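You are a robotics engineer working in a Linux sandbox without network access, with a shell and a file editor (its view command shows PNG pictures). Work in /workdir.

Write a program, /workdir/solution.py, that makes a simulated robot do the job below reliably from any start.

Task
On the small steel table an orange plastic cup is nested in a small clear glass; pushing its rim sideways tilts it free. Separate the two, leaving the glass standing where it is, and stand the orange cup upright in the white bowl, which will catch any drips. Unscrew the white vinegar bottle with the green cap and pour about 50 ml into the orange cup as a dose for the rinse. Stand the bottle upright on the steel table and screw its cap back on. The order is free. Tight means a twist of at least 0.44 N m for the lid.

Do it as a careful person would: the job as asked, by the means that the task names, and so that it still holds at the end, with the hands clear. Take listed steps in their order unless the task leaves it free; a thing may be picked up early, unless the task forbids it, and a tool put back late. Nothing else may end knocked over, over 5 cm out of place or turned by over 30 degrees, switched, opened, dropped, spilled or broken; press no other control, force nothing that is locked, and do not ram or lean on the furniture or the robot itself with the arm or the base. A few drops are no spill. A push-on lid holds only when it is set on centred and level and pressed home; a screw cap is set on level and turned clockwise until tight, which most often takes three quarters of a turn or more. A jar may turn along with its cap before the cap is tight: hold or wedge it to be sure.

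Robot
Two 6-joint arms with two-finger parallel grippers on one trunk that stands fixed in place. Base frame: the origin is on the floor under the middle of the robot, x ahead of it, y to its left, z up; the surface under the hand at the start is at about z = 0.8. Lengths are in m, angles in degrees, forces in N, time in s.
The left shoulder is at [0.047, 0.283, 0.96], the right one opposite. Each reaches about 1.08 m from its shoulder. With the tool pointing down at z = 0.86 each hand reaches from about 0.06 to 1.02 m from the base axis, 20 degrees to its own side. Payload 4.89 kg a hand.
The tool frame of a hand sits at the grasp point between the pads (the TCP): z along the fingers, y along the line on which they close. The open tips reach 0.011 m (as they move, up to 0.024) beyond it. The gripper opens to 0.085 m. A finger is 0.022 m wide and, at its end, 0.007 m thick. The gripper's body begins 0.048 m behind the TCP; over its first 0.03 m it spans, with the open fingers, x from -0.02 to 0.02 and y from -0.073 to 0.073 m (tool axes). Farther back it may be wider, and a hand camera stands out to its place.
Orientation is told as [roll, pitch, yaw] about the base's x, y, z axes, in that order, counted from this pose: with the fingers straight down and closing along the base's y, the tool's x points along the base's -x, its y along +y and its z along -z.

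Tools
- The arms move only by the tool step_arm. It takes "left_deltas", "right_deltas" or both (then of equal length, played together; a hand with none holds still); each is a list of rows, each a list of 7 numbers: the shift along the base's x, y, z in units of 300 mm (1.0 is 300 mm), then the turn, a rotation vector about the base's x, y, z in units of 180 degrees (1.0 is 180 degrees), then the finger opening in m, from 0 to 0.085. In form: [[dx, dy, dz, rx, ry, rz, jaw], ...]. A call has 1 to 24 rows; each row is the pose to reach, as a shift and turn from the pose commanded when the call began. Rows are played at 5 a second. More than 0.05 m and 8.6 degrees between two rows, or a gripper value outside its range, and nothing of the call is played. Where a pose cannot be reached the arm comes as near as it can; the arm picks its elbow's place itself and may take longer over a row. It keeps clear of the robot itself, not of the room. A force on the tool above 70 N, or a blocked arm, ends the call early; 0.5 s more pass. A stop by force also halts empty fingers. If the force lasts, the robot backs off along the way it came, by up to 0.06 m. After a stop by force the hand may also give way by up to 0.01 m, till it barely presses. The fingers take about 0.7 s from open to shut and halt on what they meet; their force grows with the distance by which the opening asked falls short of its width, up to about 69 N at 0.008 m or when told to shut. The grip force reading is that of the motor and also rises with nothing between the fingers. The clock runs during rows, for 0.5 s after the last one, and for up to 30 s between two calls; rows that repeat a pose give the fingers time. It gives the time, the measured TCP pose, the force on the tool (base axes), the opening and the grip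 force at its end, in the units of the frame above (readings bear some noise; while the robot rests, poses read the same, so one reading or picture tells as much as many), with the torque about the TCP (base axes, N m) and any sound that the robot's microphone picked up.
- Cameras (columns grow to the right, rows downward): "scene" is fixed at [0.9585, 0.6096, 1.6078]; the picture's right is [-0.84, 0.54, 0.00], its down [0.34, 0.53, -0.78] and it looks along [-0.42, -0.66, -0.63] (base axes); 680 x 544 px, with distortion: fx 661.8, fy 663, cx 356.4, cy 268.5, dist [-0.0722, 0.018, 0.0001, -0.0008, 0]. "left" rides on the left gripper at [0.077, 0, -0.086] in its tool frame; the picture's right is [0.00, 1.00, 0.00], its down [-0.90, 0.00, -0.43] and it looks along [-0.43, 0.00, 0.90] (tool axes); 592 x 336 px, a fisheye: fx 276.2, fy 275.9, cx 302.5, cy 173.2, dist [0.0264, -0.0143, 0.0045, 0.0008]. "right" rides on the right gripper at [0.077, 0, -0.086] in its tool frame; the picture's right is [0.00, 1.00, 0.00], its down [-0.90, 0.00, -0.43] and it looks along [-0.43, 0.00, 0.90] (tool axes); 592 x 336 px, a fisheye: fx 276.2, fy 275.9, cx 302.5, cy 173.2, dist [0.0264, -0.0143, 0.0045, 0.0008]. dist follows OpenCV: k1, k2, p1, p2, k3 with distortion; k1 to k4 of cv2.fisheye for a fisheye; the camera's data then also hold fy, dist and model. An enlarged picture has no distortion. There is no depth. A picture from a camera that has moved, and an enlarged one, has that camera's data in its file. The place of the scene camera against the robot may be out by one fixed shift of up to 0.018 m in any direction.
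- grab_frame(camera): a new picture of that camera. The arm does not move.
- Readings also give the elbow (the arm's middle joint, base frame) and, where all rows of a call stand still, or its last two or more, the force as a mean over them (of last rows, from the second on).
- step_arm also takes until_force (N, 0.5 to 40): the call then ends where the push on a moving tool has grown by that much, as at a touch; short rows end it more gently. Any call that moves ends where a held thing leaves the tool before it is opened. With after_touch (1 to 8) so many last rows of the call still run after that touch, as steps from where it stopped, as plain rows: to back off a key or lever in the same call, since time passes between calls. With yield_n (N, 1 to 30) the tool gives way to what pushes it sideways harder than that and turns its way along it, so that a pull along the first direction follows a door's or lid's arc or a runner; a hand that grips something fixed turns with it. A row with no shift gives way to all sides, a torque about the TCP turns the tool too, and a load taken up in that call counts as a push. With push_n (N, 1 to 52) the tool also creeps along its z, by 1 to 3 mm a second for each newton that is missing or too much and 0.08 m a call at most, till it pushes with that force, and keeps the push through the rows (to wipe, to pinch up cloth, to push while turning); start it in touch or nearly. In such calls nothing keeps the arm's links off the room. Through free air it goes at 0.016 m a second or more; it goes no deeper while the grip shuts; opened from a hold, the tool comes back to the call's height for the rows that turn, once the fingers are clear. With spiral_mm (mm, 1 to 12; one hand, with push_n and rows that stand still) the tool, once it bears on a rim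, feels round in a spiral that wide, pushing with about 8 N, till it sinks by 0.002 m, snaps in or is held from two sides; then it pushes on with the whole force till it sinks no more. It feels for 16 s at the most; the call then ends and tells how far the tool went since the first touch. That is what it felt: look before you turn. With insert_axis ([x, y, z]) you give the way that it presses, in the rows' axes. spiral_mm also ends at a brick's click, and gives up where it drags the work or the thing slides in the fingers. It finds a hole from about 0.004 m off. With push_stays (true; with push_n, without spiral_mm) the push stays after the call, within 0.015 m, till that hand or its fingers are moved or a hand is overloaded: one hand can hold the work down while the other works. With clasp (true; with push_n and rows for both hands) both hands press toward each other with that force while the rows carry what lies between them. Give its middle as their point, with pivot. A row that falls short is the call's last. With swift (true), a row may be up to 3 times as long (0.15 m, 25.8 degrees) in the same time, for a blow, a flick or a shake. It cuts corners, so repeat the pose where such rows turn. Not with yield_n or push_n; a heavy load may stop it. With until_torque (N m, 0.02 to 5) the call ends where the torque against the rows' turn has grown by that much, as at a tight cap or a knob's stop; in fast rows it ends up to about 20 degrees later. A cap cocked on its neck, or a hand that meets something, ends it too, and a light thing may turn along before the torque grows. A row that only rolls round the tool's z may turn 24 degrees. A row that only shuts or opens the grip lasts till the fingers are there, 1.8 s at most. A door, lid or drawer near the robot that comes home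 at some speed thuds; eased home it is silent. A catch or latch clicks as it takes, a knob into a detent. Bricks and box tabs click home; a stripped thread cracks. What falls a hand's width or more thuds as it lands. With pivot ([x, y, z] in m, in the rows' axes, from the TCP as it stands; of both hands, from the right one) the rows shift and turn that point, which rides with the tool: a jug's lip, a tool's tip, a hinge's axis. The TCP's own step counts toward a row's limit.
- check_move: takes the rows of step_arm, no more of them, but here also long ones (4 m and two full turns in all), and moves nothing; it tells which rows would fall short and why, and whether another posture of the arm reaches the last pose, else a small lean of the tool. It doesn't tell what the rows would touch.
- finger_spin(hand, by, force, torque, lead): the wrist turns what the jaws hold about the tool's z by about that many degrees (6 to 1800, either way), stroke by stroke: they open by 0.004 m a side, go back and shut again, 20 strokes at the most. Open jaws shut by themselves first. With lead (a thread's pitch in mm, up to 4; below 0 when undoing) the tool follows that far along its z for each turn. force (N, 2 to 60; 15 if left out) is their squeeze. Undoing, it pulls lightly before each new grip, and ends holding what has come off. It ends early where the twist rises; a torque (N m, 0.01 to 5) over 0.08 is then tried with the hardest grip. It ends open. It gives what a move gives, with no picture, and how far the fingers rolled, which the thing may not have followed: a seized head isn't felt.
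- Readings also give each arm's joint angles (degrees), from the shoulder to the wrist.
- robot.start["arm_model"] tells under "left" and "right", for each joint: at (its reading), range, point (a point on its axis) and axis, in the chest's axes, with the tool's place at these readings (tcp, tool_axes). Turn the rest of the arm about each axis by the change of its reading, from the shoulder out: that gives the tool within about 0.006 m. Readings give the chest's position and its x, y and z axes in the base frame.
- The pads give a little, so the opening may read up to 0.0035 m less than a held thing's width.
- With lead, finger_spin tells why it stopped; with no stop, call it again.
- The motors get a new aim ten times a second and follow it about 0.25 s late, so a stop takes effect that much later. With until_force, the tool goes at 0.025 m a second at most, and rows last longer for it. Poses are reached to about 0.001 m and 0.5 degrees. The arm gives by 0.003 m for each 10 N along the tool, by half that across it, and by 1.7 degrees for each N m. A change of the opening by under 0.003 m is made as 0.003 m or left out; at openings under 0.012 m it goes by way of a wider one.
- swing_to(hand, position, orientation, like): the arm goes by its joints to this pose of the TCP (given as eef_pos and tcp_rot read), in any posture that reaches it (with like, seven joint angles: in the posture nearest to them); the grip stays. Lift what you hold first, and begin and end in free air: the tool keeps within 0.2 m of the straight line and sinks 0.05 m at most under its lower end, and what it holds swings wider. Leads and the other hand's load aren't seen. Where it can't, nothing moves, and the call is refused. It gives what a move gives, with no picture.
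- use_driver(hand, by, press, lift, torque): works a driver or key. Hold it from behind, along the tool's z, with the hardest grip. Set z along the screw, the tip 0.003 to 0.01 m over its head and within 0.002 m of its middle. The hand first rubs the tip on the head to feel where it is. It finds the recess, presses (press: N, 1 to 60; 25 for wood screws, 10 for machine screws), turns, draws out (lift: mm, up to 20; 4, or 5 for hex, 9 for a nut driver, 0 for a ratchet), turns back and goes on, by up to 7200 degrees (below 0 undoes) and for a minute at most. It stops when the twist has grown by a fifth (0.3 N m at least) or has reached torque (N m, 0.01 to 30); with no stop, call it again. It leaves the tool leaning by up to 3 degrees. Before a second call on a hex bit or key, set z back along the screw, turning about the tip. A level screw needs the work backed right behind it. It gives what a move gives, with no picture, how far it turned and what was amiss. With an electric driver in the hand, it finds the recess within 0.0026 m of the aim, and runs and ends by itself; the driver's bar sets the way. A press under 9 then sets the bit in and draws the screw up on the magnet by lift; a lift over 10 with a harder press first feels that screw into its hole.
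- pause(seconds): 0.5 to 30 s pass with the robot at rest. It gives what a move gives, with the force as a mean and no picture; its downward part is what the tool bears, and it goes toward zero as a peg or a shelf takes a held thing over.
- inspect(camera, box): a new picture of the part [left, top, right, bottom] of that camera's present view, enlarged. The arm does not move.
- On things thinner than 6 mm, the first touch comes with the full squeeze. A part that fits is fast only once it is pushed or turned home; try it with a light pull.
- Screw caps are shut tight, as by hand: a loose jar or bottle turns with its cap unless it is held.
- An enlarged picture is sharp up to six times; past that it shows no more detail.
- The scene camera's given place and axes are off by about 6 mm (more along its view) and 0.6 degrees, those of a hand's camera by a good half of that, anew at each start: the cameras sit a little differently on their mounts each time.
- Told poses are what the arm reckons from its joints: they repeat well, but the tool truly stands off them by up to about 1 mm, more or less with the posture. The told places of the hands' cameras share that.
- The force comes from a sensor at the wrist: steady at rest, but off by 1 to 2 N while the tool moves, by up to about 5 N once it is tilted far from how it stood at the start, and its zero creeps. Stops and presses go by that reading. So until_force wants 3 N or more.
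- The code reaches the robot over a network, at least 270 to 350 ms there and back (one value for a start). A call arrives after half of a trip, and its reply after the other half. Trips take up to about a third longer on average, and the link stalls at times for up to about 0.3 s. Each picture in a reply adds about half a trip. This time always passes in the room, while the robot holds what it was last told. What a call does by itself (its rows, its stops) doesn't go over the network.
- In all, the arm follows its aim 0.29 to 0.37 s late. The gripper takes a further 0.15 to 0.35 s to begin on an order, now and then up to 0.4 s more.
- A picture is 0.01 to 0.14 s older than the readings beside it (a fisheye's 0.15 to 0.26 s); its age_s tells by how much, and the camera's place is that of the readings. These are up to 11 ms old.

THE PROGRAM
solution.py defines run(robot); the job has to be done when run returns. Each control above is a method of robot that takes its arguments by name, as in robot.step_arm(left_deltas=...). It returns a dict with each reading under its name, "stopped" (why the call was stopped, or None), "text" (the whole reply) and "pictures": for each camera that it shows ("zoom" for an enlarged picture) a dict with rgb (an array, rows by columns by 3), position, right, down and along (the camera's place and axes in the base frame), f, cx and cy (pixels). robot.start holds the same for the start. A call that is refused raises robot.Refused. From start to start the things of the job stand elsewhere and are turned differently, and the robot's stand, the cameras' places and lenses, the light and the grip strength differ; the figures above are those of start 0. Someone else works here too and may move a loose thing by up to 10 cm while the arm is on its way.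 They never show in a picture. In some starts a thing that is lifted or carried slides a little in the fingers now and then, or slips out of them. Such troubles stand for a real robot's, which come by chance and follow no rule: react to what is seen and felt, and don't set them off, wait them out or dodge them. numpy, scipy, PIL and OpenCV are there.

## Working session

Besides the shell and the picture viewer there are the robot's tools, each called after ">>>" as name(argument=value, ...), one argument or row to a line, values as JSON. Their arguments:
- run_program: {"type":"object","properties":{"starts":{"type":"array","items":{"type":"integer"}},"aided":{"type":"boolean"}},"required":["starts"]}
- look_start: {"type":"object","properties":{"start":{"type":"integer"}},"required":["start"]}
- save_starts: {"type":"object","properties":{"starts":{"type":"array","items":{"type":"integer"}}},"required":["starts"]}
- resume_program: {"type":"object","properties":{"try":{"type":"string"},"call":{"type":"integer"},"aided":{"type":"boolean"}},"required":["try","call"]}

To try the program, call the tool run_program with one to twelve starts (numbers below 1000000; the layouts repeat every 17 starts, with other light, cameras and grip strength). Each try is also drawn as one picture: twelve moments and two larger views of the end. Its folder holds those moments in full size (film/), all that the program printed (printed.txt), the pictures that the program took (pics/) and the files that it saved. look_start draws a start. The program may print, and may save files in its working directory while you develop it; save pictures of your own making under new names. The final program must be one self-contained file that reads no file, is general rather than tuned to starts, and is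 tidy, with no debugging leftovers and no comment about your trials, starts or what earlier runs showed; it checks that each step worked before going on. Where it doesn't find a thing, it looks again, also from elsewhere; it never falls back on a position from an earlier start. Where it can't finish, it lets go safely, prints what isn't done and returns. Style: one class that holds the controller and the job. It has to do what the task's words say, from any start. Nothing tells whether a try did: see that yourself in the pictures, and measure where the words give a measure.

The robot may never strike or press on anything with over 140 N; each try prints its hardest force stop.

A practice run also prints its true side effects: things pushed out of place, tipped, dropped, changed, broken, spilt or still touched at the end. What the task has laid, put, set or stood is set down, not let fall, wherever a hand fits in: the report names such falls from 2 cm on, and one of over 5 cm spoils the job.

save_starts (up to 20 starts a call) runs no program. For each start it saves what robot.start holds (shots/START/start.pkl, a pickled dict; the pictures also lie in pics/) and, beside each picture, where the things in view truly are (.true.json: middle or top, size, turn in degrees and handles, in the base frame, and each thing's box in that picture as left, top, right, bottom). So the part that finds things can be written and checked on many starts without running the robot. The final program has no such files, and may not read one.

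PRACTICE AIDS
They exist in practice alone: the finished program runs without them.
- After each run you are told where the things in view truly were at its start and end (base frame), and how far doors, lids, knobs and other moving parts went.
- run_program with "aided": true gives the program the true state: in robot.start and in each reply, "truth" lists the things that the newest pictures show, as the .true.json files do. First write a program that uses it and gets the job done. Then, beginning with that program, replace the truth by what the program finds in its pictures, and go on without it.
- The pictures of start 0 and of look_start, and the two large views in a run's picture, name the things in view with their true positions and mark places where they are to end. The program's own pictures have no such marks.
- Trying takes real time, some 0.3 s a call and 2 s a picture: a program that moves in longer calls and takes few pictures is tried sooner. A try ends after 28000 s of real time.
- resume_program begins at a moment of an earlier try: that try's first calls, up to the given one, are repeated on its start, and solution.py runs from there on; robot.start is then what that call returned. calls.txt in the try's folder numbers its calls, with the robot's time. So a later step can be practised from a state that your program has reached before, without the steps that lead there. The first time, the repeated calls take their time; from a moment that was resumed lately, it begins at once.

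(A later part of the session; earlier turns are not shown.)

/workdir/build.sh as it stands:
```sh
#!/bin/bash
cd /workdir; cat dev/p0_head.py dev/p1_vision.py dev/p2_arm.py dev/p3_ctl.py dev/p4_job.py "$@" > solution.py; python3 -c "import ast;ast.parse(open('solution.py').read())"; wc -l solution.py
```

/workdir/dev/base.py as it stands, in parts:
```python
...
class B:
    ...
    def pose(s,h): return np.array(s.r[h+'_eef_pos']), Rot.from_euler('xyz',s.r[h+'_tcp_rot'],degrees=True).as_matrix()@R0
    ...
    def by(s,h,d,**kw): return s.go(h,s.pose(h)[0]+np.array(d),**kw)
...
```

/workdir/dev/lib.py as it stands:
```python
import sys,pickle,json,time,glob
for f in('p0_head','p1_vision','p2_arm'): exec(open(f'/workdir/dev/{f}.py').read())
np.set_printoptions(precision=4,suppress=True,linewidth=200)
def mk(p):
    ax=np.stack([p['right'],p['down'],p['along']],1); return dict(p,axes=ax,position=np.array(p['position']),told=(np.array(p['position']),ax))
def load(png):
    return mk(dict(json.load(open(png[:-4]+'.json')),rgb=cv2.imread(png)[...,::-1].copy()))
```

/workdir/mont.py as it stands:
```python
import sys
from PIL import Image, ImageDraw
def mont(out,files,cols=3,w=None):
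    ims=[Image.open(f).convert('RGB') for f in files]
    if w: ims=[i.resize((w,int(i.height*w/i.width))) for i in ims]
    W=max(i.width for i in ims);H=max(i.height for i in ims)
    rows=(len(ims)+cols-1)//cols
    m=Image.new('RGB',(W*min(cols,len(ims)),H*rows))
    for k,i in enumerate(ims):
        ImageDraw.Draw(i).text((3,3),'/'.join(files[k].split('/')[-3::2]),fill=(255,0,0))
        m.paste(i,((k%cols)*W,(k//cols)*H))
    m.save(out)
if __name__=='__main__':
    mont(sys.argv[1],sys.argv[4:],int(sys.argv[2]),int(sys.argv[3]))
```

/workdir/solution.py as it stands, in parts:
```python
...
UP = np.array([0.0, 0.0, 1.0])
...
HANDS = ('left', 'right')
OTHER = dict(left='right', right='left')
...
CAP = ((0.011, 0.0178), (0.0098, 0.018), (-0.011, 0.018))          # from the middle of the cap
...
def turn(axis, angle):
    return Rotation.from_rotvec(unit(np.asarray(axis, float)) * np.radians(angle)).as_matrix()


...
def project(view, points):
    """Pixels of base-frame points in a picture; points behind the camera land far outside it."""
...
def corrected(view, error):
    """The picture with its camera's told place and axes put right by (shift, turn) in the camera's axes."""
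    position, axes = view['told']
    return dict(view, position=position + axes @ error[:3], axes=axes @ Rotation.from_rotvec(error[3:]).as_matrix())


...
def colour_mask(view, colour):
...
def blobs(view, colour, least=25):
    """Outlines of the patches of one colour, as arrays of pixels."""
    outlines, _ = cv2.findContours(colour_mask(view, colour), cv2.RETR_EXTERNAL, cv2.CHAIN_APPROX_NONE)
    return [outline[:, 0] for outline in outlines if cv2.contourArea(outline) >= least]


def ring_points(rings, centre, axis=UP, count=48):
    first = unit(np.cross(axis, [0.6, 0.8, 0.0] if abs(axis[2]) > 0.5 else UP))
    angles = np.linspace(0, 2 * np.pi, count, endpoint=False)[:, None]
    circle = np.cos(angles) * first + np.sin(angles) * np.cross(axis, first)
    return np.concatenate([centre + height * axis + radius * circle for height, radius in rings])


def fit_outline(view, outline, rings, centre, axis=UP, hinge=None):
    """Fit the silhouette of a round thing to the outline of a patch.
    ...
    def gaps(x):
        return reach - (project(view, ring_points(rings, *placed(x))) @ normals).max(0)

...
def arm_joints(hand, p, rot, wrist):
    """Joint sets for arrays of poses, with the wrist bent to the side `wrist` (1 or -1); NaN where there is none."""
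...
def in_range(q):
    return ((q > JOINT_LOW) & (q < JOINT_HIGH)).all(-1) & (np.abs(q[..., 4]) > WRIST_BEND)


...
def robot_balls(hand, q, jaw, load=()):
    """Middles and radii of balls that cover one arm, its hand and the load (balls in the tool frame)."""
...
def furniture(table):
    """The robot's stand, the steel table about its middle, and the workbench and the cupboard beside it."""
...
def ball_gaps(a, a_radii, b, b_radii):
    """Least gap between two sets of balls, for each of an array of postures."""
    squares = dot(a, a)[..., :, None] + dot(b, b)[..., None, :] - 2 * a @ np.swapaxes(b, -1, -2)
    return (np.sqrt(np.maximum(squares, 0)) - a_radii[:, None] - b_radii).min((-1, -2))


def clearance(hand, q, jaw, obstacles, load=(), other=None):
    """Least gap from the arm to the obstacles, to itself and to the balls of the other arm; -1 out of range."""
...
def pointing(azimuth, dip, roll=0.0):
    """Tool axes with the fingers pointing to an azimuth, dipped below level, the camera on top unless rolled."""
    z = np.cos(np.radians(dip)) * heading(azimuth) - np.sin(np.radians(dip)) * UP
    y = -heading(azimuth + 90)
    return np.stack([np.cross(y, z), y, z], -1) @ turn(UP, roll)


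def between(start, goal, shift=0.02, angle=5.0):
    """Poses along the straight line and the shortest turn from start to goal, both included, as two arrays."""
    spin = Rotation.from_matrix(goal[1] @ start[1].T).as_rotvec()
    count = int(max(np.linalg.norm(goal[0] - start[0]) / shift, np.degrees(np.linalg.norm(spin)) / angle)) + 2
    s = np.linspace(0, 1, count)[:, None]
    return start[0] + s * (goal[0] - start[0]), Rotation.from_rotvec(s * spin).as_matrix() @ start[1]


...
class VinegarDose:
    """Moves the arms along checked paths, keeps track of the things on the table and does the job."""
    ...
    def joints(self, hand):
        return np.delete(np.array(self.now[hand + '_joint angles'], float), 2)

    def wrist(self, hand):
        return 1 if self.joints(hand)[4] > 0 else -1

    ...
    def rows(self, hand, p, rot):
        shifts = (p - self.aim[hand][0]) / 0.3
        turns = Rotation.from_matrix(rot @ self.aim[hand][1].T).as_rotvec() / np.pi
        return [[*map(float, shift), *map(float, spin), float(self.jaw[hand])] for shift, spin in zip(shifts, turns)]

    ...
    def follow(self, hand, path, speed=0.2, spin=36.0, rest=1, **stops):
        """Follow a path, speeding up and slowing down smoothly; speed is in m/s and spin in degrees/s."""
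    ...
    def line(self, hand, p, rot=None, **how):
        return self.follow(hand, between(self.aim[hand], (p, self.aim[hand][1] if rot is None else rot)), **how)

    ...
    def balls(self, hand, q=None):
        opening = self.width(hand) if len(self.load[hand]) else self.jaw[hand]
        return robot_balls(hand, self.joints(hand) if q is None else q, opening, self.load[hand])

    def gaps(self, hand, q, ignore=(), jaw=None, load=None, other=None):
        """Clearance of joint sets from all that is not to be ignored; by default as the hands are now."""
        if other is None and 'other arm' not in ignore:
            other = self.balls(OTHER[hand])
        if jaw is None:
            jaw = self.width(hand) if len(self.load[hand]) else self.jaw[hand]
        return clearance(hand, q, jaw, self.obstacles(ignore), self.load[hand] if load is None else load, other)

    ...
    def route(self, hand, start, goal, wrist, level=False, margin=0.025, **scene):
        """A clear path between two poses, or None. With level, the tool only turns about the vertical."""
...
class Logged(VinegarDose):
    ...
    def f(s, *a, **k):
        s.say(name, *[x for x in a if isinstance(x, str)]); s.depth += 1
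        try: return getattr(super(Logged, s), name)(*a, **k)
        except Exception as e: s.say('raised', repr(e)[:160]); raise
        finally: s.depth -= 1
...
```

View /workdir/runs/010_start2/film.png

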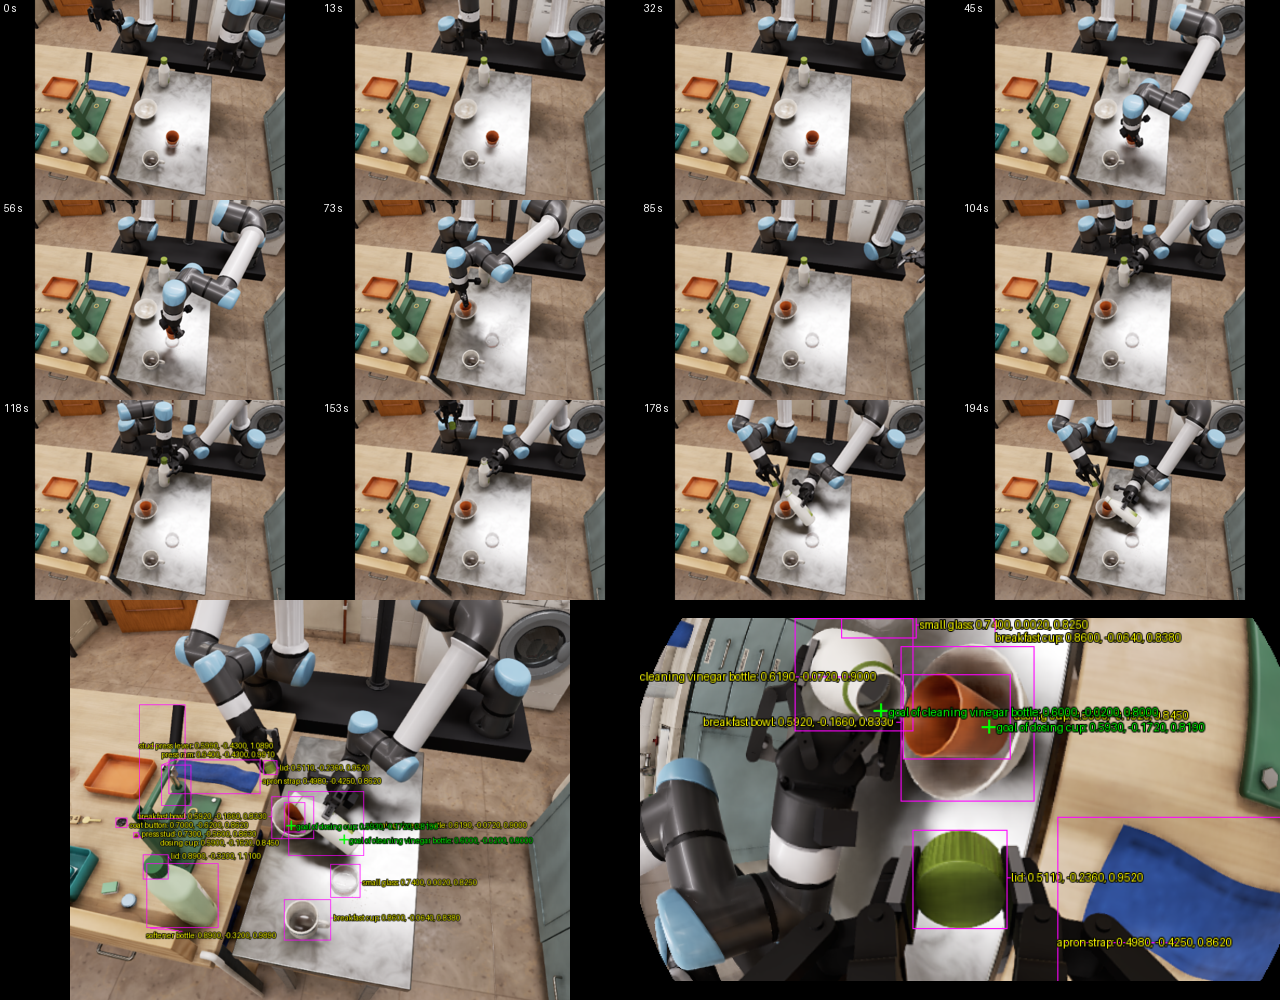

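```bash
cd /workdir; python3 mont.py m.png 4 450 runs/010_start0/pics/0{77,78,84}_zoom.png runs/010_start2/pics/0{78,84,90,93,34,38}_zoom.png $(ls runs/010_start1/pics/*zoom.png | sed -n '12,14p'); grep -v '^\.\.\.' runs/010_start1/printed.txt | cut -c1-160 | sed -n '9,34p'; tail -4 runs/010_start1/calls.txt; ls runs/010_start1
```

```text
[11 20 r47]     camera right [-2.3  0.8 -1.8 -0.7 -0.3  1.9] miss 0.13
[11 20 r47]     see bottle right 0.03 [0.3165 0.164  1.    ] sc 0.98 dz -1.4 err [0.5 1. ]
[11 20 r47]  locate right bowl
[13 24 r56]     see bowl right 0.02 [0.5829 0.1405 0.853 ] sc 0.78 dz 0.0 err [0.9 0.5]
[15 30 r68]    see bottle scene 0.045 [0.2952 0.1547 1.    ] sc 0.82 dz 44.3 err [-20.8  -8.3]
[15 30 r68]    see bowl scene 0.045 [0.5694 0.1315 0.853 ] sc 0.64 dz 0.0 err [-12.6  -8.5]
[15 30 r68]    camera scene [-2.9  7.4  7.8 -5.8 -3.2 -0.6] miss 0.83
[15 30 r68]    see cup scene None [0.739 0.21  0.878] sc 0.83 dz 0.0 err [-1. -1.]
[15 30 r68]    see mug scene None [0.857 0.13  0.875] sc 0.88 dz 0.0 err [ -3. -15.]
[15 30 r68] stand_cup
[15 30 r68]  reach_cup
[15 30 r68]     table [0.605 0.1   0.8  ] [0.6, 0.08, 0.8]
[17 35 r79]     see cup left 0.02 [0.7386 0.2104 0.878 ] sc 0.72 dz 0.0 err [-1.4 -0.6]
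[19 38 r85]     see cup left 0.02 [0.7381 0.2109 0.878 ] sc 0.62 dz 0.0 err [-1.9 -0.1]
[21 41 r94]     see cup left 0.02 [0.7351 0.2117 0.878 ] sc 0.43 dz 0.0 err [-4.9  0.7]
[21 41 r94]  free_cup left
[26 52 r121]     hold cup True w 0.0611 [-3.7 -2.   3.9] [ 0.018  0.002 -1.   ] tilt 0.9 err [ 1.5 -3.2 -6. ] true tilt 0
[27 52 r124]    see bowl scene None none
[27 52 r124]    see bottle scene None [0.3154 0.1628 1.    ] sc 0.70 dz 2.8 err [-0.6 -0.2]
[29 56 r134]    see bowl left 0.02 [0.582  0.1378 0.853 ] sc 0.47 dz 0.0 err [ 0.  -2.2]
[30 56 r137]    hold cup True w 0.0611 [-3.7 -2.   3.9] [ 0.018  0.002 -1.   ] tilt 0.2 err [ 0.4 -3.4 -6.7] true tilt 1
[33 63 r154]    hold cup True w 0.0611 [-4.  -2.6  8.5] [ 0.197  0.002 -0.98 ] tilt 10.3 err [  5.   -8.  -10.2] true tilt 1
[36 68 r162]    see cup left 0.02 [0.5798 0.1409 0.874 ] sc 0.61 dz 0.0 err [-1.2 -0.1]
[36 68 r162] take_bottle
[37 68 r165]    see bottle scene None none
[37 68 r165]    see bowl scene None [0.583 0.138 0.853] sc 0.60 dz 0.0 err [ 1. -2.]
39 80.7 s step_arm
40 81.0 s inspect
41 82.4 s step_arm
42 83.7 s pause
calls.txt
film
film.png
pics
printed.txt
solution.py
```

View /workdir/m.png

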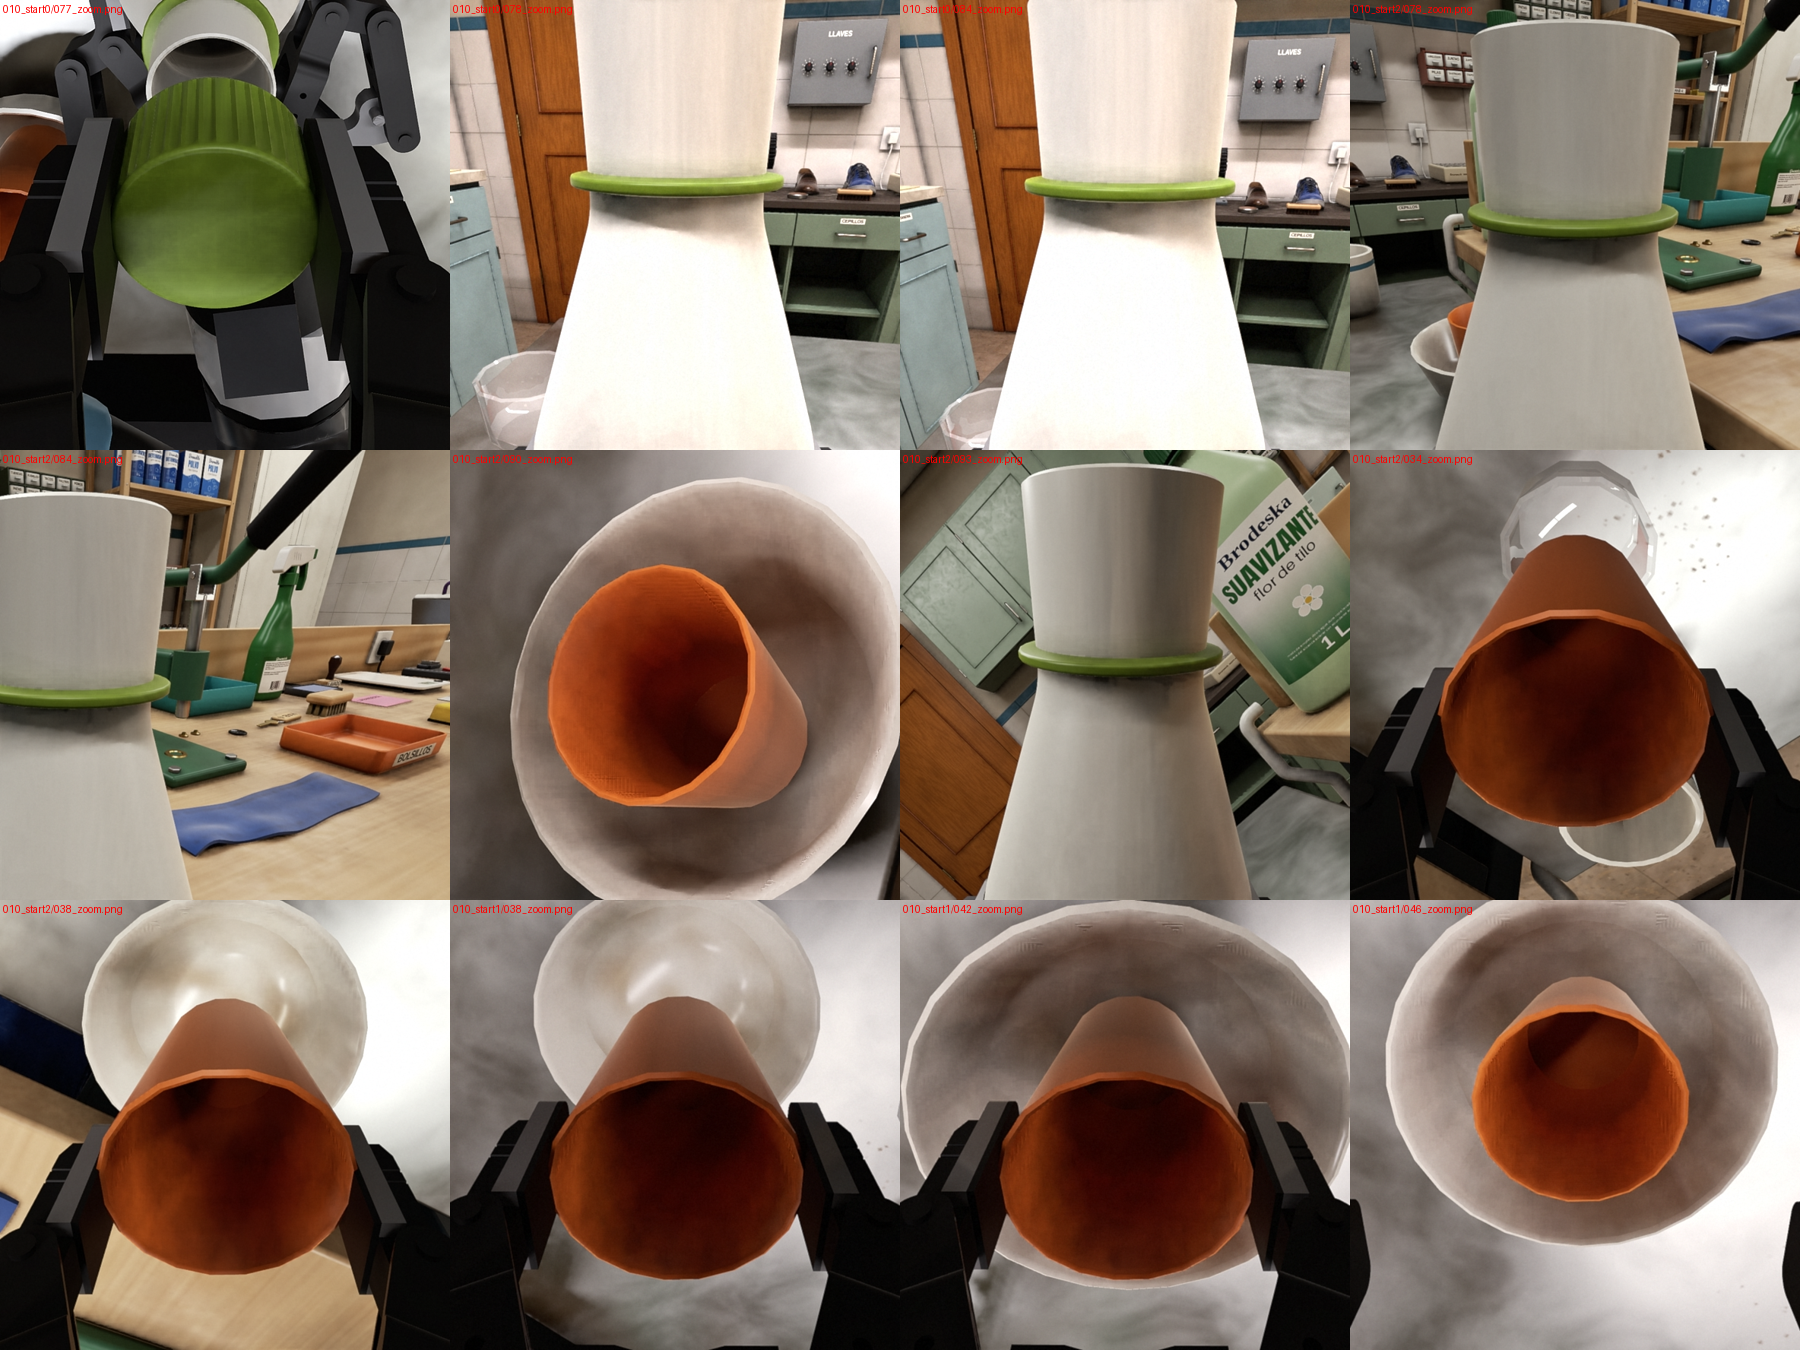

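View /workdir/runs/010_start1/film.png

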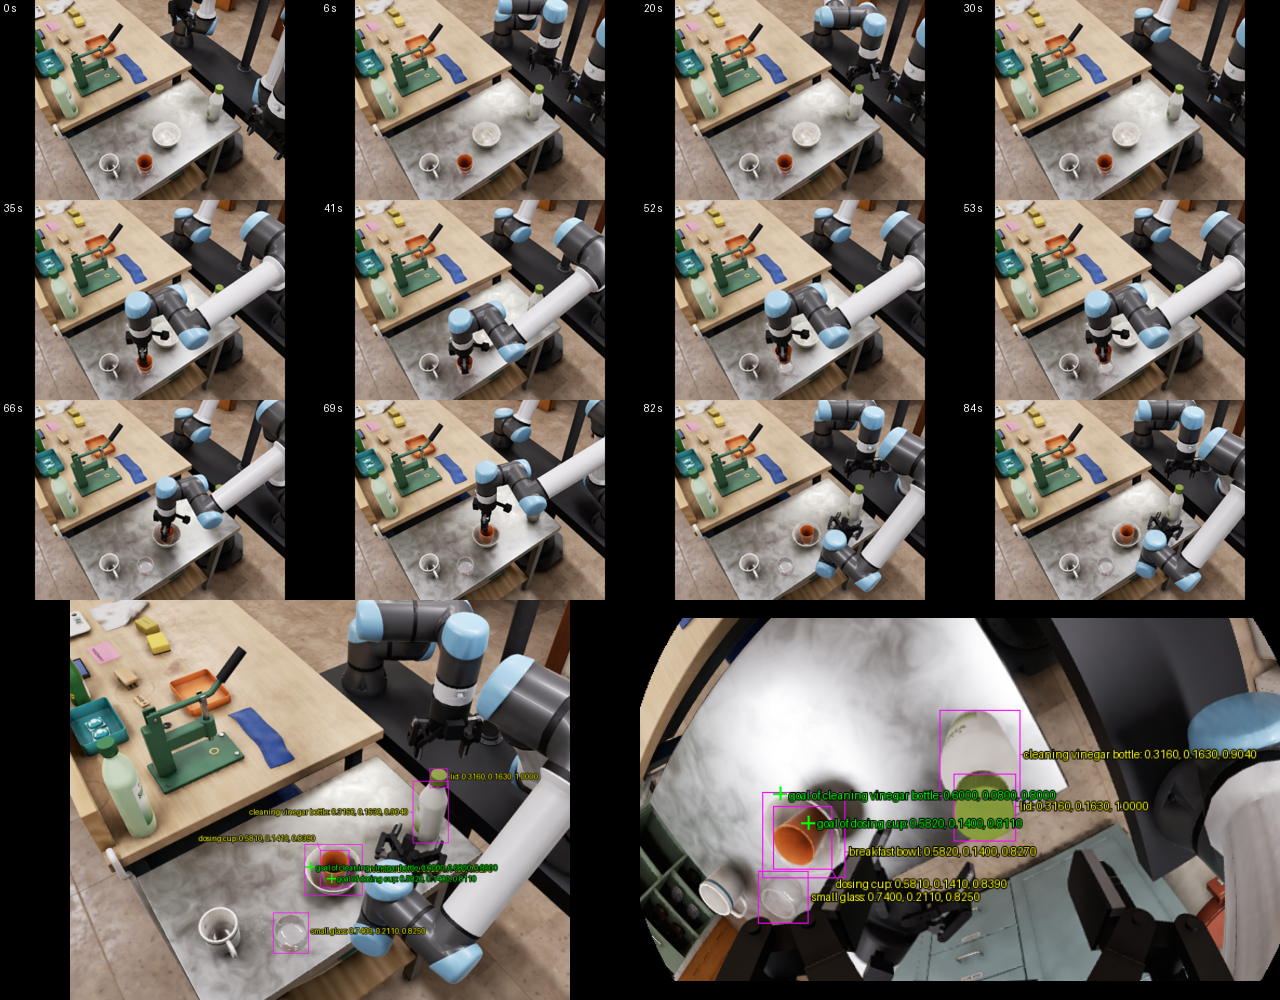

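```bash
cd /workdir; cat > dev/t.py <<'EOF'
exec(open('dev/lib.py').read())
ims=[]
for f,err,c in(('runs/010_start0/pics/077_zoom.png',[-1.8,-1.2,1.1,0.1,-2.5,-1.6],[0.593,0.033]),('runs/010_start2/pics/077_zoom.png',None,[0.362,-0.109])):
    v=load(f)
    if err is None: err=[float(x) for x in [l for l in open(f[:16]+'printed.txt') if 'camera right' in l][0].split('[')[2].split(']')[0].split()]
    v=corrected(v,np.array(err)*1e-3); m=colour_mask(v,'green'); im=v['rgb'].copy()
    o=max(blobs(v,'green'),key=len); z=v['position'][2]-0.099
    for hinge in(None,v['axes'][:,0]):
        cen,ax,b=fit_outline(v,o,CAP,np.array([*c,z]),UP,hinge); print(cen,ax,b)
    im[o[:,1],o[:,0]]=(255,0,0)
    for u in project(v,ring_points(CAP,cen,ax)): cv2.circle(im,tuple(int(round(x)) for x in u),1,(0,255,255),-1)
    ims.append(cv2.resize(im[:450,100:500],None,fx=2.2,fy=2.2))
cv2.imwrite('m.png',np.hstack(ims)[...,::-1])
EOF
python3 dev/t.py
cat > dev/e6.py <<'EOF'
def run(robot):
    b=B(robot); print(b.r['left_joint angles'],b.r['right_joint angles'],b.r['left_eef_pos'],b.r['left_tcp_rot'])
    p,R=b.pose('left'); rows=[[*map(float,R[:,2]*d/0.3),0,0,0,0.085] for d in(0.01,0.02,0.04,0.06,0.08,0.11)]
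    r=robot.check_move(left_deltas=rows); print({k:v for k,v in r.items()})
    b.by('right',[0,-0.15,0.05]); r=robot.check_move(left_deltas=rows); print(r['text'])
EOF
cat dev/base.py dev/e6.py > solution.py
```

```text
[0.5915 0.0313 1.0423] [0. 0. 1.] 1.0
[0.5916 0.0312 1.0422] [0.0398 0.0002 0.9992] 0.9833333333333333
[ 0.3595 -0.1078  1.043 ] [0. 0. 1.] 0.7333333333333333
[ 0.3595 -0.1077  1.0427] [0.0383 0.0001 0.9993] 0.7166666666666667
```

View /workdir/m.png

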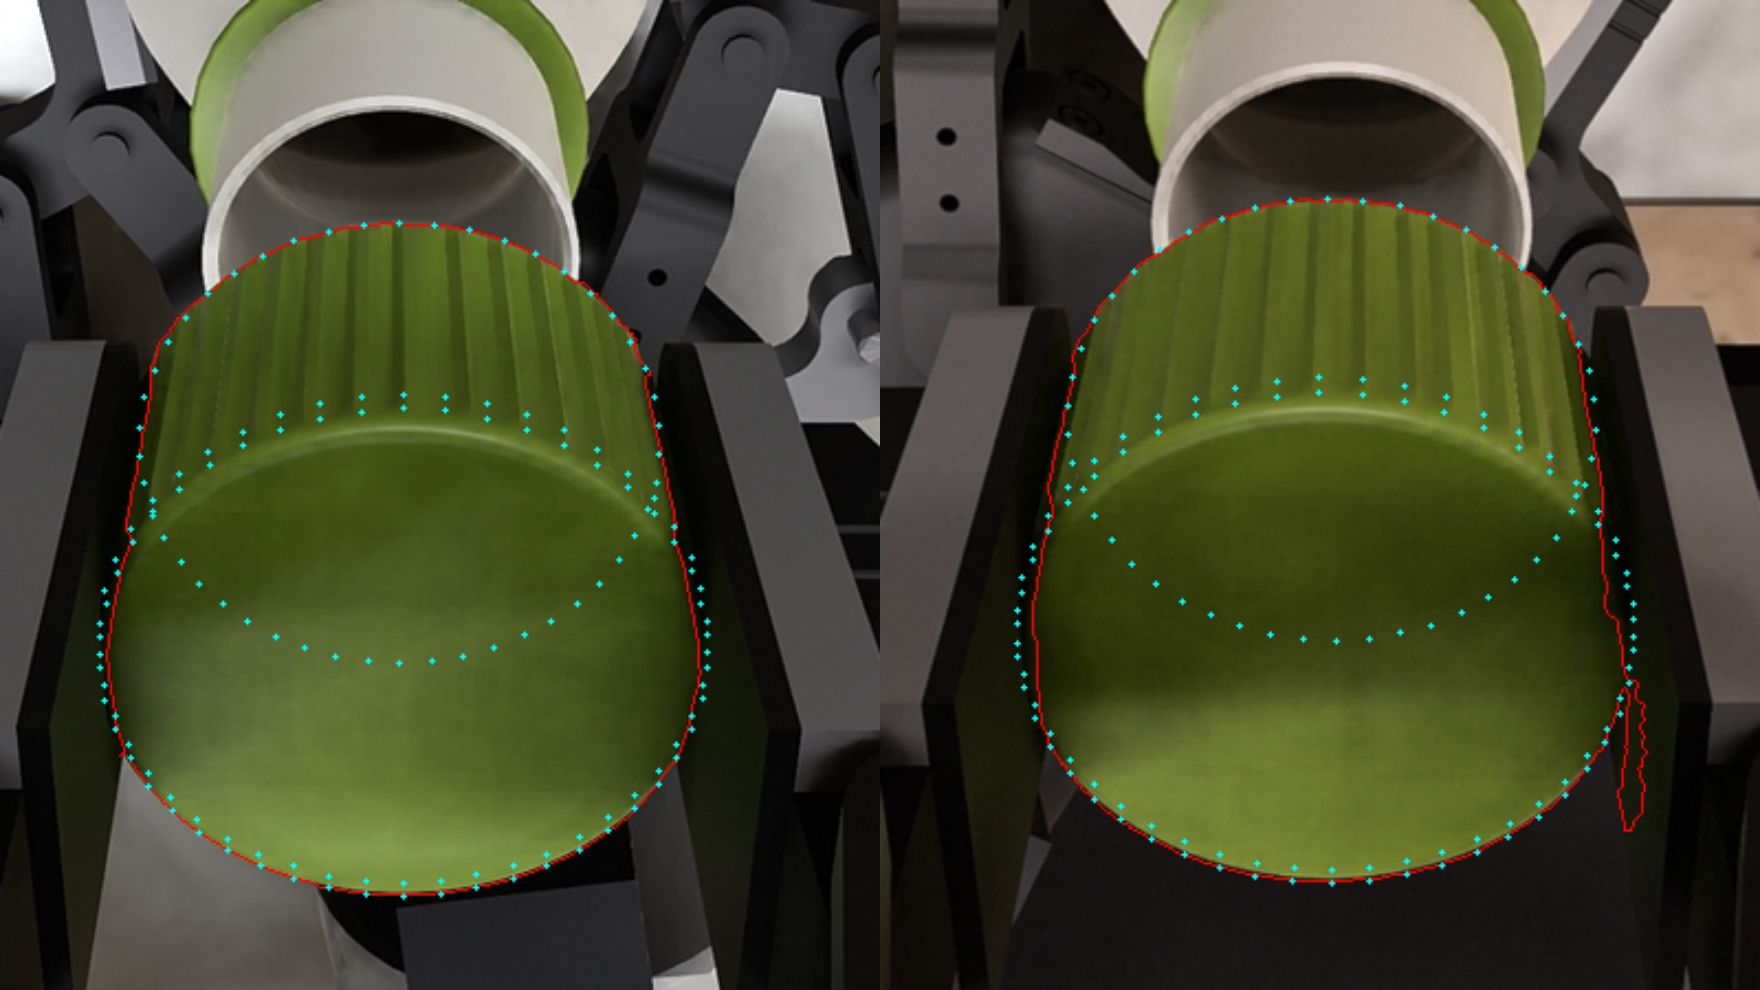

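>>> resume_program(
  try="010_start1",
  call=39,
)

```text
start 1: the program ran to its end; ended at 83 s after 3 calls; force stops 0; side effects: none; picture: runs/011_start1/film.png
truly, at the start (base frame, m): dosing cup middle [0.74, 0.211, 0.843], turned 90.0 degrees; breakfast bowl middle [0.582, 0.14, 0.827], turned 32.0 degrees; cleaning vinegar bottle middle [0.316, 0.163, 0.904], turned 33.0 degrees; ware table top [0.6, 0.08, 0.8], turned 90.0 degrees; lid middle [0.316, 0.163, 1.0], turned 33.0 degrees; stud press lever middle [0.599, -0.33, 1.089], turned to -0.0 degrees (shut 0.0, open 19.0)
truly, at the end (base frame, m): dosing cup middle [0.581, 0.141, 0.839], turned 74.0 degrees; breakfast bowl middle [0.582, 0.14, 0.827], turned 32.0 degrees; cleaning vinegar bottle middle [0.316, 0.163, 0.904], turned 33.0 degrees; ware table top [0.6, 0.08, 0.8], turned 90.0 degrees; lid middle [0.316, 0.163, 1.0], turned 33.0 degrees; small glass middle [0.74, 0.211, 0.825], turned 90.0 degrees; stud press lever middle [0.599, -0.33, 1.089], turned to -0.0 degrees (shut 0.0, open 19.0)
truly, parts that move: stud press lever turns from 0 (shut) to 19 (open) degrees: -0 at the start, -0 to -0 on the way, -0 at the end; press ram slides from 0 (shut) to 42 (open) mm: -0 at the start, -0 to -0 on the way, -0 at the end
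[-5.5, 36.1, 0.0, 96.1, 47.6, 65.8, 2.4] [53.5, 18.0, 0.0, 79.1, 97.1, 89.9, -5.7] [0.4115, 0.2193, 0.9195] [2.2, 85.0, 32.0]
{'stopped': None, 'text': 'left hand would fall short: row 1, 2, 3, 4, 5, 6 (row 1: the arm would meet the other arm; short by 0.009 m and 0.0 degrees; no clear posture reaches the last pose from here; it does with the tool turned by [-1.0, -1.0, 15.0] degrees about the base axes)', 'left hand would fall short': 'row 1, 2, 3, 4, 5, 6 (row 1: the arm would meet the other arm; short by 0.009 m and 0.0 degrees; no clear posture reaches the last pose from here; it does with the tool turned by [-1.0, -1.0, 15.0] degrees about the base axes)', 'pictures': {}}
every row is in reach
```

```bash
cd /workdir; cat > dev/t.py <<'EOF'
exec(open('dev/lib.py').read())
ql=np.array([-5.5,36.1,96.1,47.6,65.8,2.4]); qr=np.array([53.5,18,79.1,97.1,89.9,-5.7])
a,ra=robot_balls('left',ql,0.085); b,rb=robot_balls('right',qr,0.085)
D=np.linalg.norm(a[:,None]-b,axis=-1)-ra[:,None]-rb
for k in np.argsort(D.ravel())[:8]:
    i,j=np.unravel_index(k,D.shape); print(i,j,D[i,j].round(4),a[i],ra[i],b[j],rb[j])
EOF
python3 dev/t.py
cat > dev/e6.py <<'EOF'
def run(robot):
    # where does the robot's own keep-clear rule begin?  straight probes of one hand toward the other arm
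    job=VinegarDose(robot); g=np.random.default_rng(1); out=[]
    job.table=np.array([0.6,0.08,0.8])
    for rep in range(2):
      for hand in HANDS:
        other=job.balls(OTHER[hand]); n=0
        for trial in range(400):
            if n>=14: break
            p0,R0=job.pose(hand); tgt=other[0][g.integers(3,len(other[0]))]+g.normal(0,0.08,3); R1=turn(g.normal(size=3),g.uniform(0,50))@R0
            P,R=between((p0,R0),(tgt,R1),0.004,1); q=arm_joints(hand,P,R,job.wrist(hand)); ok=in_range(q)
            a,ra=robot_balls(hand,np.nan_to_num(q),0.085); gap=ball_gaps(a,ra,*other); own=clearance(hand,q,0.085,[])
            hit=np.flatnonzero(gap<0.0)
            if not len(hit) or not ok[:hit[0]+1].all() or own[:hit[0]+1].min()<0.06: continue
            idx=np.arange(max(1,hit[0]-23),hit[0]+1); n+=1
            t=robot.check_move(**{hand+'_deltas':job.rows(hand,P[idx],R[idx])})['text']
            if 'row' in t and 'short' in t:
                r=int(t.split('row ')[1].split(',')[0].split(' ')[0])-1; k=idx[r]
                D=np.linalg.norm(a[k][:,None]-other[0],axis=-1)-ra[:,None]-other[1]; i,j=np.unravel_index(D.argmin(),D.shape)
                print(hand,'gap',gap[k].round(3),'row',r,'balls',i,j,t.split(': ')[2][:45])
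            else: print(hand,'free to',gap[idx[-1]].round(3))
      if rep==0:
        job.line('right',job.aim['right'][0]+[0.1,-0.2,0.0]); job.line('left',job.aim['left'][0]+[0.0,0,0.12]); job.line('left',job.aim['left'][0]+[0.1,0,0],pointing(-130,40))
EOF
./build.sh; cat dev/e6.py >> solution.py
```

```text
6 27 0.0364 [0.3225 0.3066 1.3034] 0.066 [0.3213 0.1583 1.3337] 0.049
6 26 0.0452 [0.3225 0.3066 1.3034] 0.066 [0.3212 0.1584 1.2687] 0.041
4 34 0.0536 [0.2394 0.2986 1.1889] 0.052 [0.274  0.1866 1.1498] 0.018
6 22 0.0566 [0.3225 0.3066 1.3034] 0.066 [0.3064 0.1383 1.3157] 0.047
3 33 0.0578 [0.1979 0.2946 1.1317] 0.052 [0.2688 0.1897 1.1259] 0.017
5 25 0.0583 [0.2809 0.3026 1.2462] 0.052 [0.3211 0.1585 1.2237] 0.041
5 26 0.0584 [0.2809 0.3026 1.2462] 0.052 [0.3212 0.1584 1.2687] 0.041
4 33 0.0603 [0.2394 0.2986 1.1889] 0.052 [0.2688 0.1897 1.1259] 0.017
1420 solution.py
```

>>> resume_program(
  try="010_start1",
  call=38,
)

```text
start 1: the program crashed; ended at 77 s after 0 calls; force stops 0; side effects: none; picture: runs/012_start1/film.png
truly, at the start (base frame, m): dosing cup middle [0.74, 0.211, 0.843], turned 90.0 degrees; breakfast bowl middle [0.582, 0.14, 0.827], turned 32.0 degrees; cleaning vinegar bottle middle [0.316, 0.163, 0.904], turned 33.0 degrees; ware table top [0.6, 0.08, 0.8], turned 90.0 degrees; lid middle [0.316, 0.163, 1.0], turned 33.0 degrees; stud press lever middle [0.599, -0.33, 1.089], turned to -0.0 degrees (shut 0.0, open 19.0)
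truly, at the end (base frame, m): dosing cup middle [0.581, 0.141, 0.839], turned 74.0 degrees; breakfast bowl middle [0.582, 0.14, 0.827], turned 32.0 degrees; cleaning vinegar bottle middle [0.316, 0.163, 0.904], turned 33.0 degrees; ware table top [0.6, 0.08, 0.8], turned 90.0 degrees; lid middle [0.316, 0.163, 1.0], turned 33.0 degrees; stud press lever middle [0.599, -0.33, 1.089], turned to -0.0 degrees (shut 0.0, open 19.0); small glass middle [0.74, 0.211, 0.825], turned 90.0 degrees; press ram middle [0.64, -0.33, 0.991], slid to -0.0 (shut 0.0, open 0.042); apron strap middle [0.498, -0.325, 0.862], its own corners [[0.536, -0.459, 0.861], [0.544, -0.199, 0.861], [0.473, -0.193, 0.861], [0.464, -0.451, 0.862]], 100% lying open
truly, parts that move: stud press lever turns from 0 (shut) to 19 (open) degrees: -0 at the start, -0 to -0 on the way, -0 at the end; press ram slides from 0 (shut) to 42 (open) mm: -0 at the start, -0 to -0 on the way, -0 at the end
Traceback (most recent call last):
  File "solution.py", line 1423, in run
    job=VinegarDose(robot); g=np.random.default_rng(1); out=[]
  File "solution.py", line 544, in __init__
    position, axes = self.first[hand]['told']
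                     ~~~~~~~~~~^^^^^^
KeyError: 'left'
```

```bash
cd /workdir; sed -i 's/    job=VinegarDose(robot);/    robot.start["pictures"]={c:robot.grab_frame(camera=c)["pictures"][c] for c in ("scene","left","right")}\n    job=VinegarDose(robot);/' dev/e6.py; ./build.sh; cat dev/e6.py >> solution.py
```

```text
1420 solution.py
```

>>> resume_program(
  try="010_start1",
  call=39,
)

```text
start 1: the program ran to its end; ended at 109 s after 62 calls; force stops 0; side effects: none; picture: runs/013_start1/film.png
truly, at the start (base frame, m): dosing cup middle [0.74, 0.211, 0.843], turned 90.0 degrees; breakfast bowl middle [0.582, 0.14, 0.827], turned 32.0 degrees; cleaning vinegar bottle middle [0.316, 0.163, 0.904], turned 33.0 degrees; ware table top [0.6, 0.08, 0.8], turned 90.0 degrees; lid middle [0.316, 0.163, 1.0], turned 33.0 degrees; stud press lever middle [0.599, -0.33, 1.089], turned to -0.0 degrees (shut 0.0, open 19.0)
truly, at the end (base frame, m): dosing cup middle [0.581, 0.141, 0.839], turned 74.0 degrees; breakfast bowl middle [0.582, 0.14, 0.827], turned 32.0 degrees; cleaning vinegar bottle middle [0.316, 0.163, 0.904], turned 33.0 degrees; ware table top [0.6, 0.08, 0.8], turned 90.0 degrees; lid middle [0.316, 0.163, 1.0], turned 33.0 degrees; small glass middle [0.74, 0.211, 0.825], turned 90.0 degrees; stud press lever middle [0.599, -0.33, 1.089], turned to -0.0 degrees (shut 0.0, open 19.0); apron strap middle [0.498, -0.325, 0.862], its own corners [[0.536, -0.459, 0.861], [0.544, -0.199, 0.861], [0.473, -0.193, 0.861], [0.464, -0.451, 0.862]], 100% lying open; press ram middle [0.64, -0.33, 0.991], slid to -0.0 (shut 0.0, open 0.042); breakfast cup middle [0.86, 0.145, 0.838], turned 90.0 degrees
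truly, parts that move: stud press lever turns from 0 (shut) to 19 (open) degrees: -0 at the start, -0 to -0 on the way, -0 at the end; press ram slides from 0 (shut) to 42 (open) mm: -0 at the start, -0 to -0 on the way, -0 at the end
004
left gap 0.031 row 0 balls 6 27 the arm would meet the other arm; short by 0.
left gap 0.022 row 0 balls 6 27 the arm would meet the other arm; short by 0.
left gap 0.021 row 0 balls 6 27 the arm would meet the other arm; short by 0.
left gap 0.01 row 0 balls 6 27 the arm would meet the other arm; short by 0.
left gap 0.022 row 0 balls 6 27 the arm would meet the other arm; short by 0.
left gap 0.008 row 0 balls 6 27 the arm would meet the other arm; short by 0.
left gap 0.019 row 0 balls 6 27 the arm would meet the other arm; short by 0.
left gap 0.009 row 0 balls 6 27 the arm would meet the other arm; short by 0.
left gap 0.04 row 0 balls 38 38 the arm would meet the other arm; short by 0.
right gap 0.013 row 0 balls 27 6 the arm would meet the other arm; short by 0.
right gap 0.055 row 0 balls 44 28 the arm would meet the other arm; short by 0.
right gap 0.019 row 0 balls 27 6 the arm would meet the other arm; short by 0.
right gap 0.034 row 0 balls 27 6 the arm would meet the other arm; short by 0.
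right gap 0.033 row 0 balls 27 6 the arm would meet the other arm; short by 0.
right gap 0.032 row 0 balls 27 6 the arm would meet the other arm; short by 0.
right gap 0.03 row 0 balls 27 6 the arm would meet the other arm; short by 0.
right free to -0.002
right gap 0.034 row 0 balls 27 6 the arm would meet the other arm; short by 0.
right gap 0.034 row 0 balls 27 6 the arm would meet the other arm; short by 0.
right gap 0.034 row 0 balls 27 6 the arm would meet the other arm; short by 0.
right gap 0.034 row 0 balls 27 6 the arm would meet the other arm; short by 0.
right gap 0.018 row 0 balls 27 6 the arm would meet the other arm; short by 0.
right gap 0.034 row 0 balls 27 6 the arm would meet the other arm; short by 0.
left free to -0.002
left free to -0.001
left free to -0.003
left free to -0.001
left free to -0.002
left free to -0.002
left gap 0.007 row 20 balls 38 4 the arm would meet the other arm; short by 0.
left free to -0.003
left free to -0.002
left free to -0.001
left free to -0.003
left free to -0.002
left free to -0.002
left free to -0.0
right free to -0.001
right free to -0.0
right free to -0.001
right gap 0.044 row 11 balls 34 6 the arm would meet the other arm; short by 0.
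right gap 0.038 row 12 balls 33 4 the arm would meet the other arm; short by 0.
right free to -0.002
right free to -0.001
right free to -0.001
right free to -0.003
right free to -0.002
right free to -0.003
right free to -0.001
right free to -0.002
right free to -0.001
```

```bash
cd /workdir; cat > dev/e6.py <<'EOF'
def run(robot):
    import pickle
    robot.start["pictures"]={c:robot.grab_frame(camera=c)["pictures"][c] for c in ("scene","left","right")}
    job=VinegarDose(robot); g=np.random.default_rng(2); out=[]
    job.table=np.array([0.6,0.08,0.8]); job.place=dict(bottle=np.array([0.316,0.163,1]),cup=np.array([0.58,0.14,0.874]),mug=np.array([0.86,0.14,0.874]))
    job.line('right',job.aim['right'][0]+[0.1,-0.2,0.0]); job.line('left',job.aim['left'][0]+[0.0,0,0.12])
    for rep in range(5):
      for hand in HANDS:
        other=job.balls(OTHER[hand]); n=0; m=0
        for trial in range(1500):
            if n>=22 and m>=8: break
            p0,R0=job.pose(hand); selfy=n>=22
            tgt=(np.array([0.15,0,1.0])+g.normal(0,1,3)*[0.1,0.25,0.15]) if selfy else other[0][g.integers(2,len(other[0]) if trial%2 else 23)]+g.normal(0,0.08,3)
            R1=turn(g.normal(size=3),g.uniform(0,90))@R0
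            P,R=between((p0,R0),(tgt,R1),0.005,1.2); q=arm_joints(hand,P,R,job.wrist(hand)); ok=in_range(q)
            a,ra=robot_balls(hand,np.nan_to_num(q),0.085); gap=ball_gaps(a,ra,*other); own=clearance(hand,q,0.085,furniture(job.table)[-2:])
            if selfy: gap,own=own,gap
            hit=np.flatnonzero(gap<-0.005)
            if not len(hit) or not ok[:hit[0]+1].all() or own[:hit[0]+1].min()<0.07 or hit[0]<10: continue
            idx=np.arange(max(1,hit[0]-23),hit[0]+1); n+=1; m+=selfy
            t=robot.check_move(**{hand+'_deltas':job.rows(hand,P[idx],R[idx])})['text']
            r=int(t.split('row ')[1].split(',')[0].split(' ')[0])-1 if 'short' in t else None
            out.append((hand,q[idx],job.joints(OTHER[hand]),r,t,selfy))
      pickle.dump(out,open('probe.pkl','wb'))
      for hand in HANDS:
        for trial in range(200):
            goal=(np.array([g.uniform(0.3,0.75),g.uniform(-0.15,0.3),g.uniform(1.0,1.15)]),pointing(g.uniform(0,360),g.uniform(10,90)))
            if job.gaps(hand,arm_joints(hand,*goal,1)[None])[0]<0.08: continue
            path=job.route(hand,job.aim[hand],goal,1,margin=0.07)
            if path is not None:
                try: job.follow(hand,path)
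                except RuntimeError as e: print(e)
                break
    print(len(out))
EOF
./build.sh; cat dev/e6.py >> solution.py
```

```text
1420 solution.py
```

>>> resume_program(
  try="010_start1",
  call=39,
)

```text
start 1: the program ran to its end; ended at 244 s after 319 calls; force stops 0; side effects: none; picture: runs/014_start1/film.png
truly, at the start (base frame, m): dosing cup middle [0.74, 0.211, 0.843], turned 90.0 degrees; breakfast bowl middle [0.582, 0.14, 0.827], turned 32.0 degrees; cleaning vinegar bottle middle [0.316, 0.163, 0.904], turned 33.0 degrees; ware table top [0.6, 0.08, 0.8], turned 90.0 degrees; lid middle [0.316, 0.163, 1.0], turned 33.0 degrees; stud press lever middle [0.599, -0.33, 1.089], turned to -0.0 degrees (shut 0.0, open 19.0)
truly, at the end (base frame, m): dosing cup middle [0.581, 0.141, 0.839], turned 74.0 degrees; breakfast bowl middle [0.582, 0.14, 0.827], turned 32.0 degrees; cleaning vinegar bottle middle [0.316, 0.163, 0.904], turned 33.0 degrees; ware table top [0.6, 0.08, 0.8], turned 90.0 degrees; lid middle [0.316, 0.163, 1.0], turned 33.0 degrees; small glass middle [0.74, 0.211, 0.825], turned 90.0 degrees; breakfast cup middle [0.86, 0.145, 0.838], turned 90.0 degrees; stud press lever middle [0.599, -0.33, 1.089], turned to -0.0 degrees (shut 0.0, open 19.0); apron strap middle [0.498, -0.325, 0.862], its own corners [[0.536, -0.459, 0.861], [0.544, -0.199, 0.861], [0.473, -0.193, 0.861], [0.464, -0.451, 0.862]], 100% lying open
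truly, parts that move: stud press lever turns from 0 (shut) to 19 (open) degrees: -0 at the start, -0 to -0 on the way, -0 at the end; press ram slides from 0 (shut) to 42 (open) mm: -0 at the start, -0 to -0 on the way, -0 at the end
300
```

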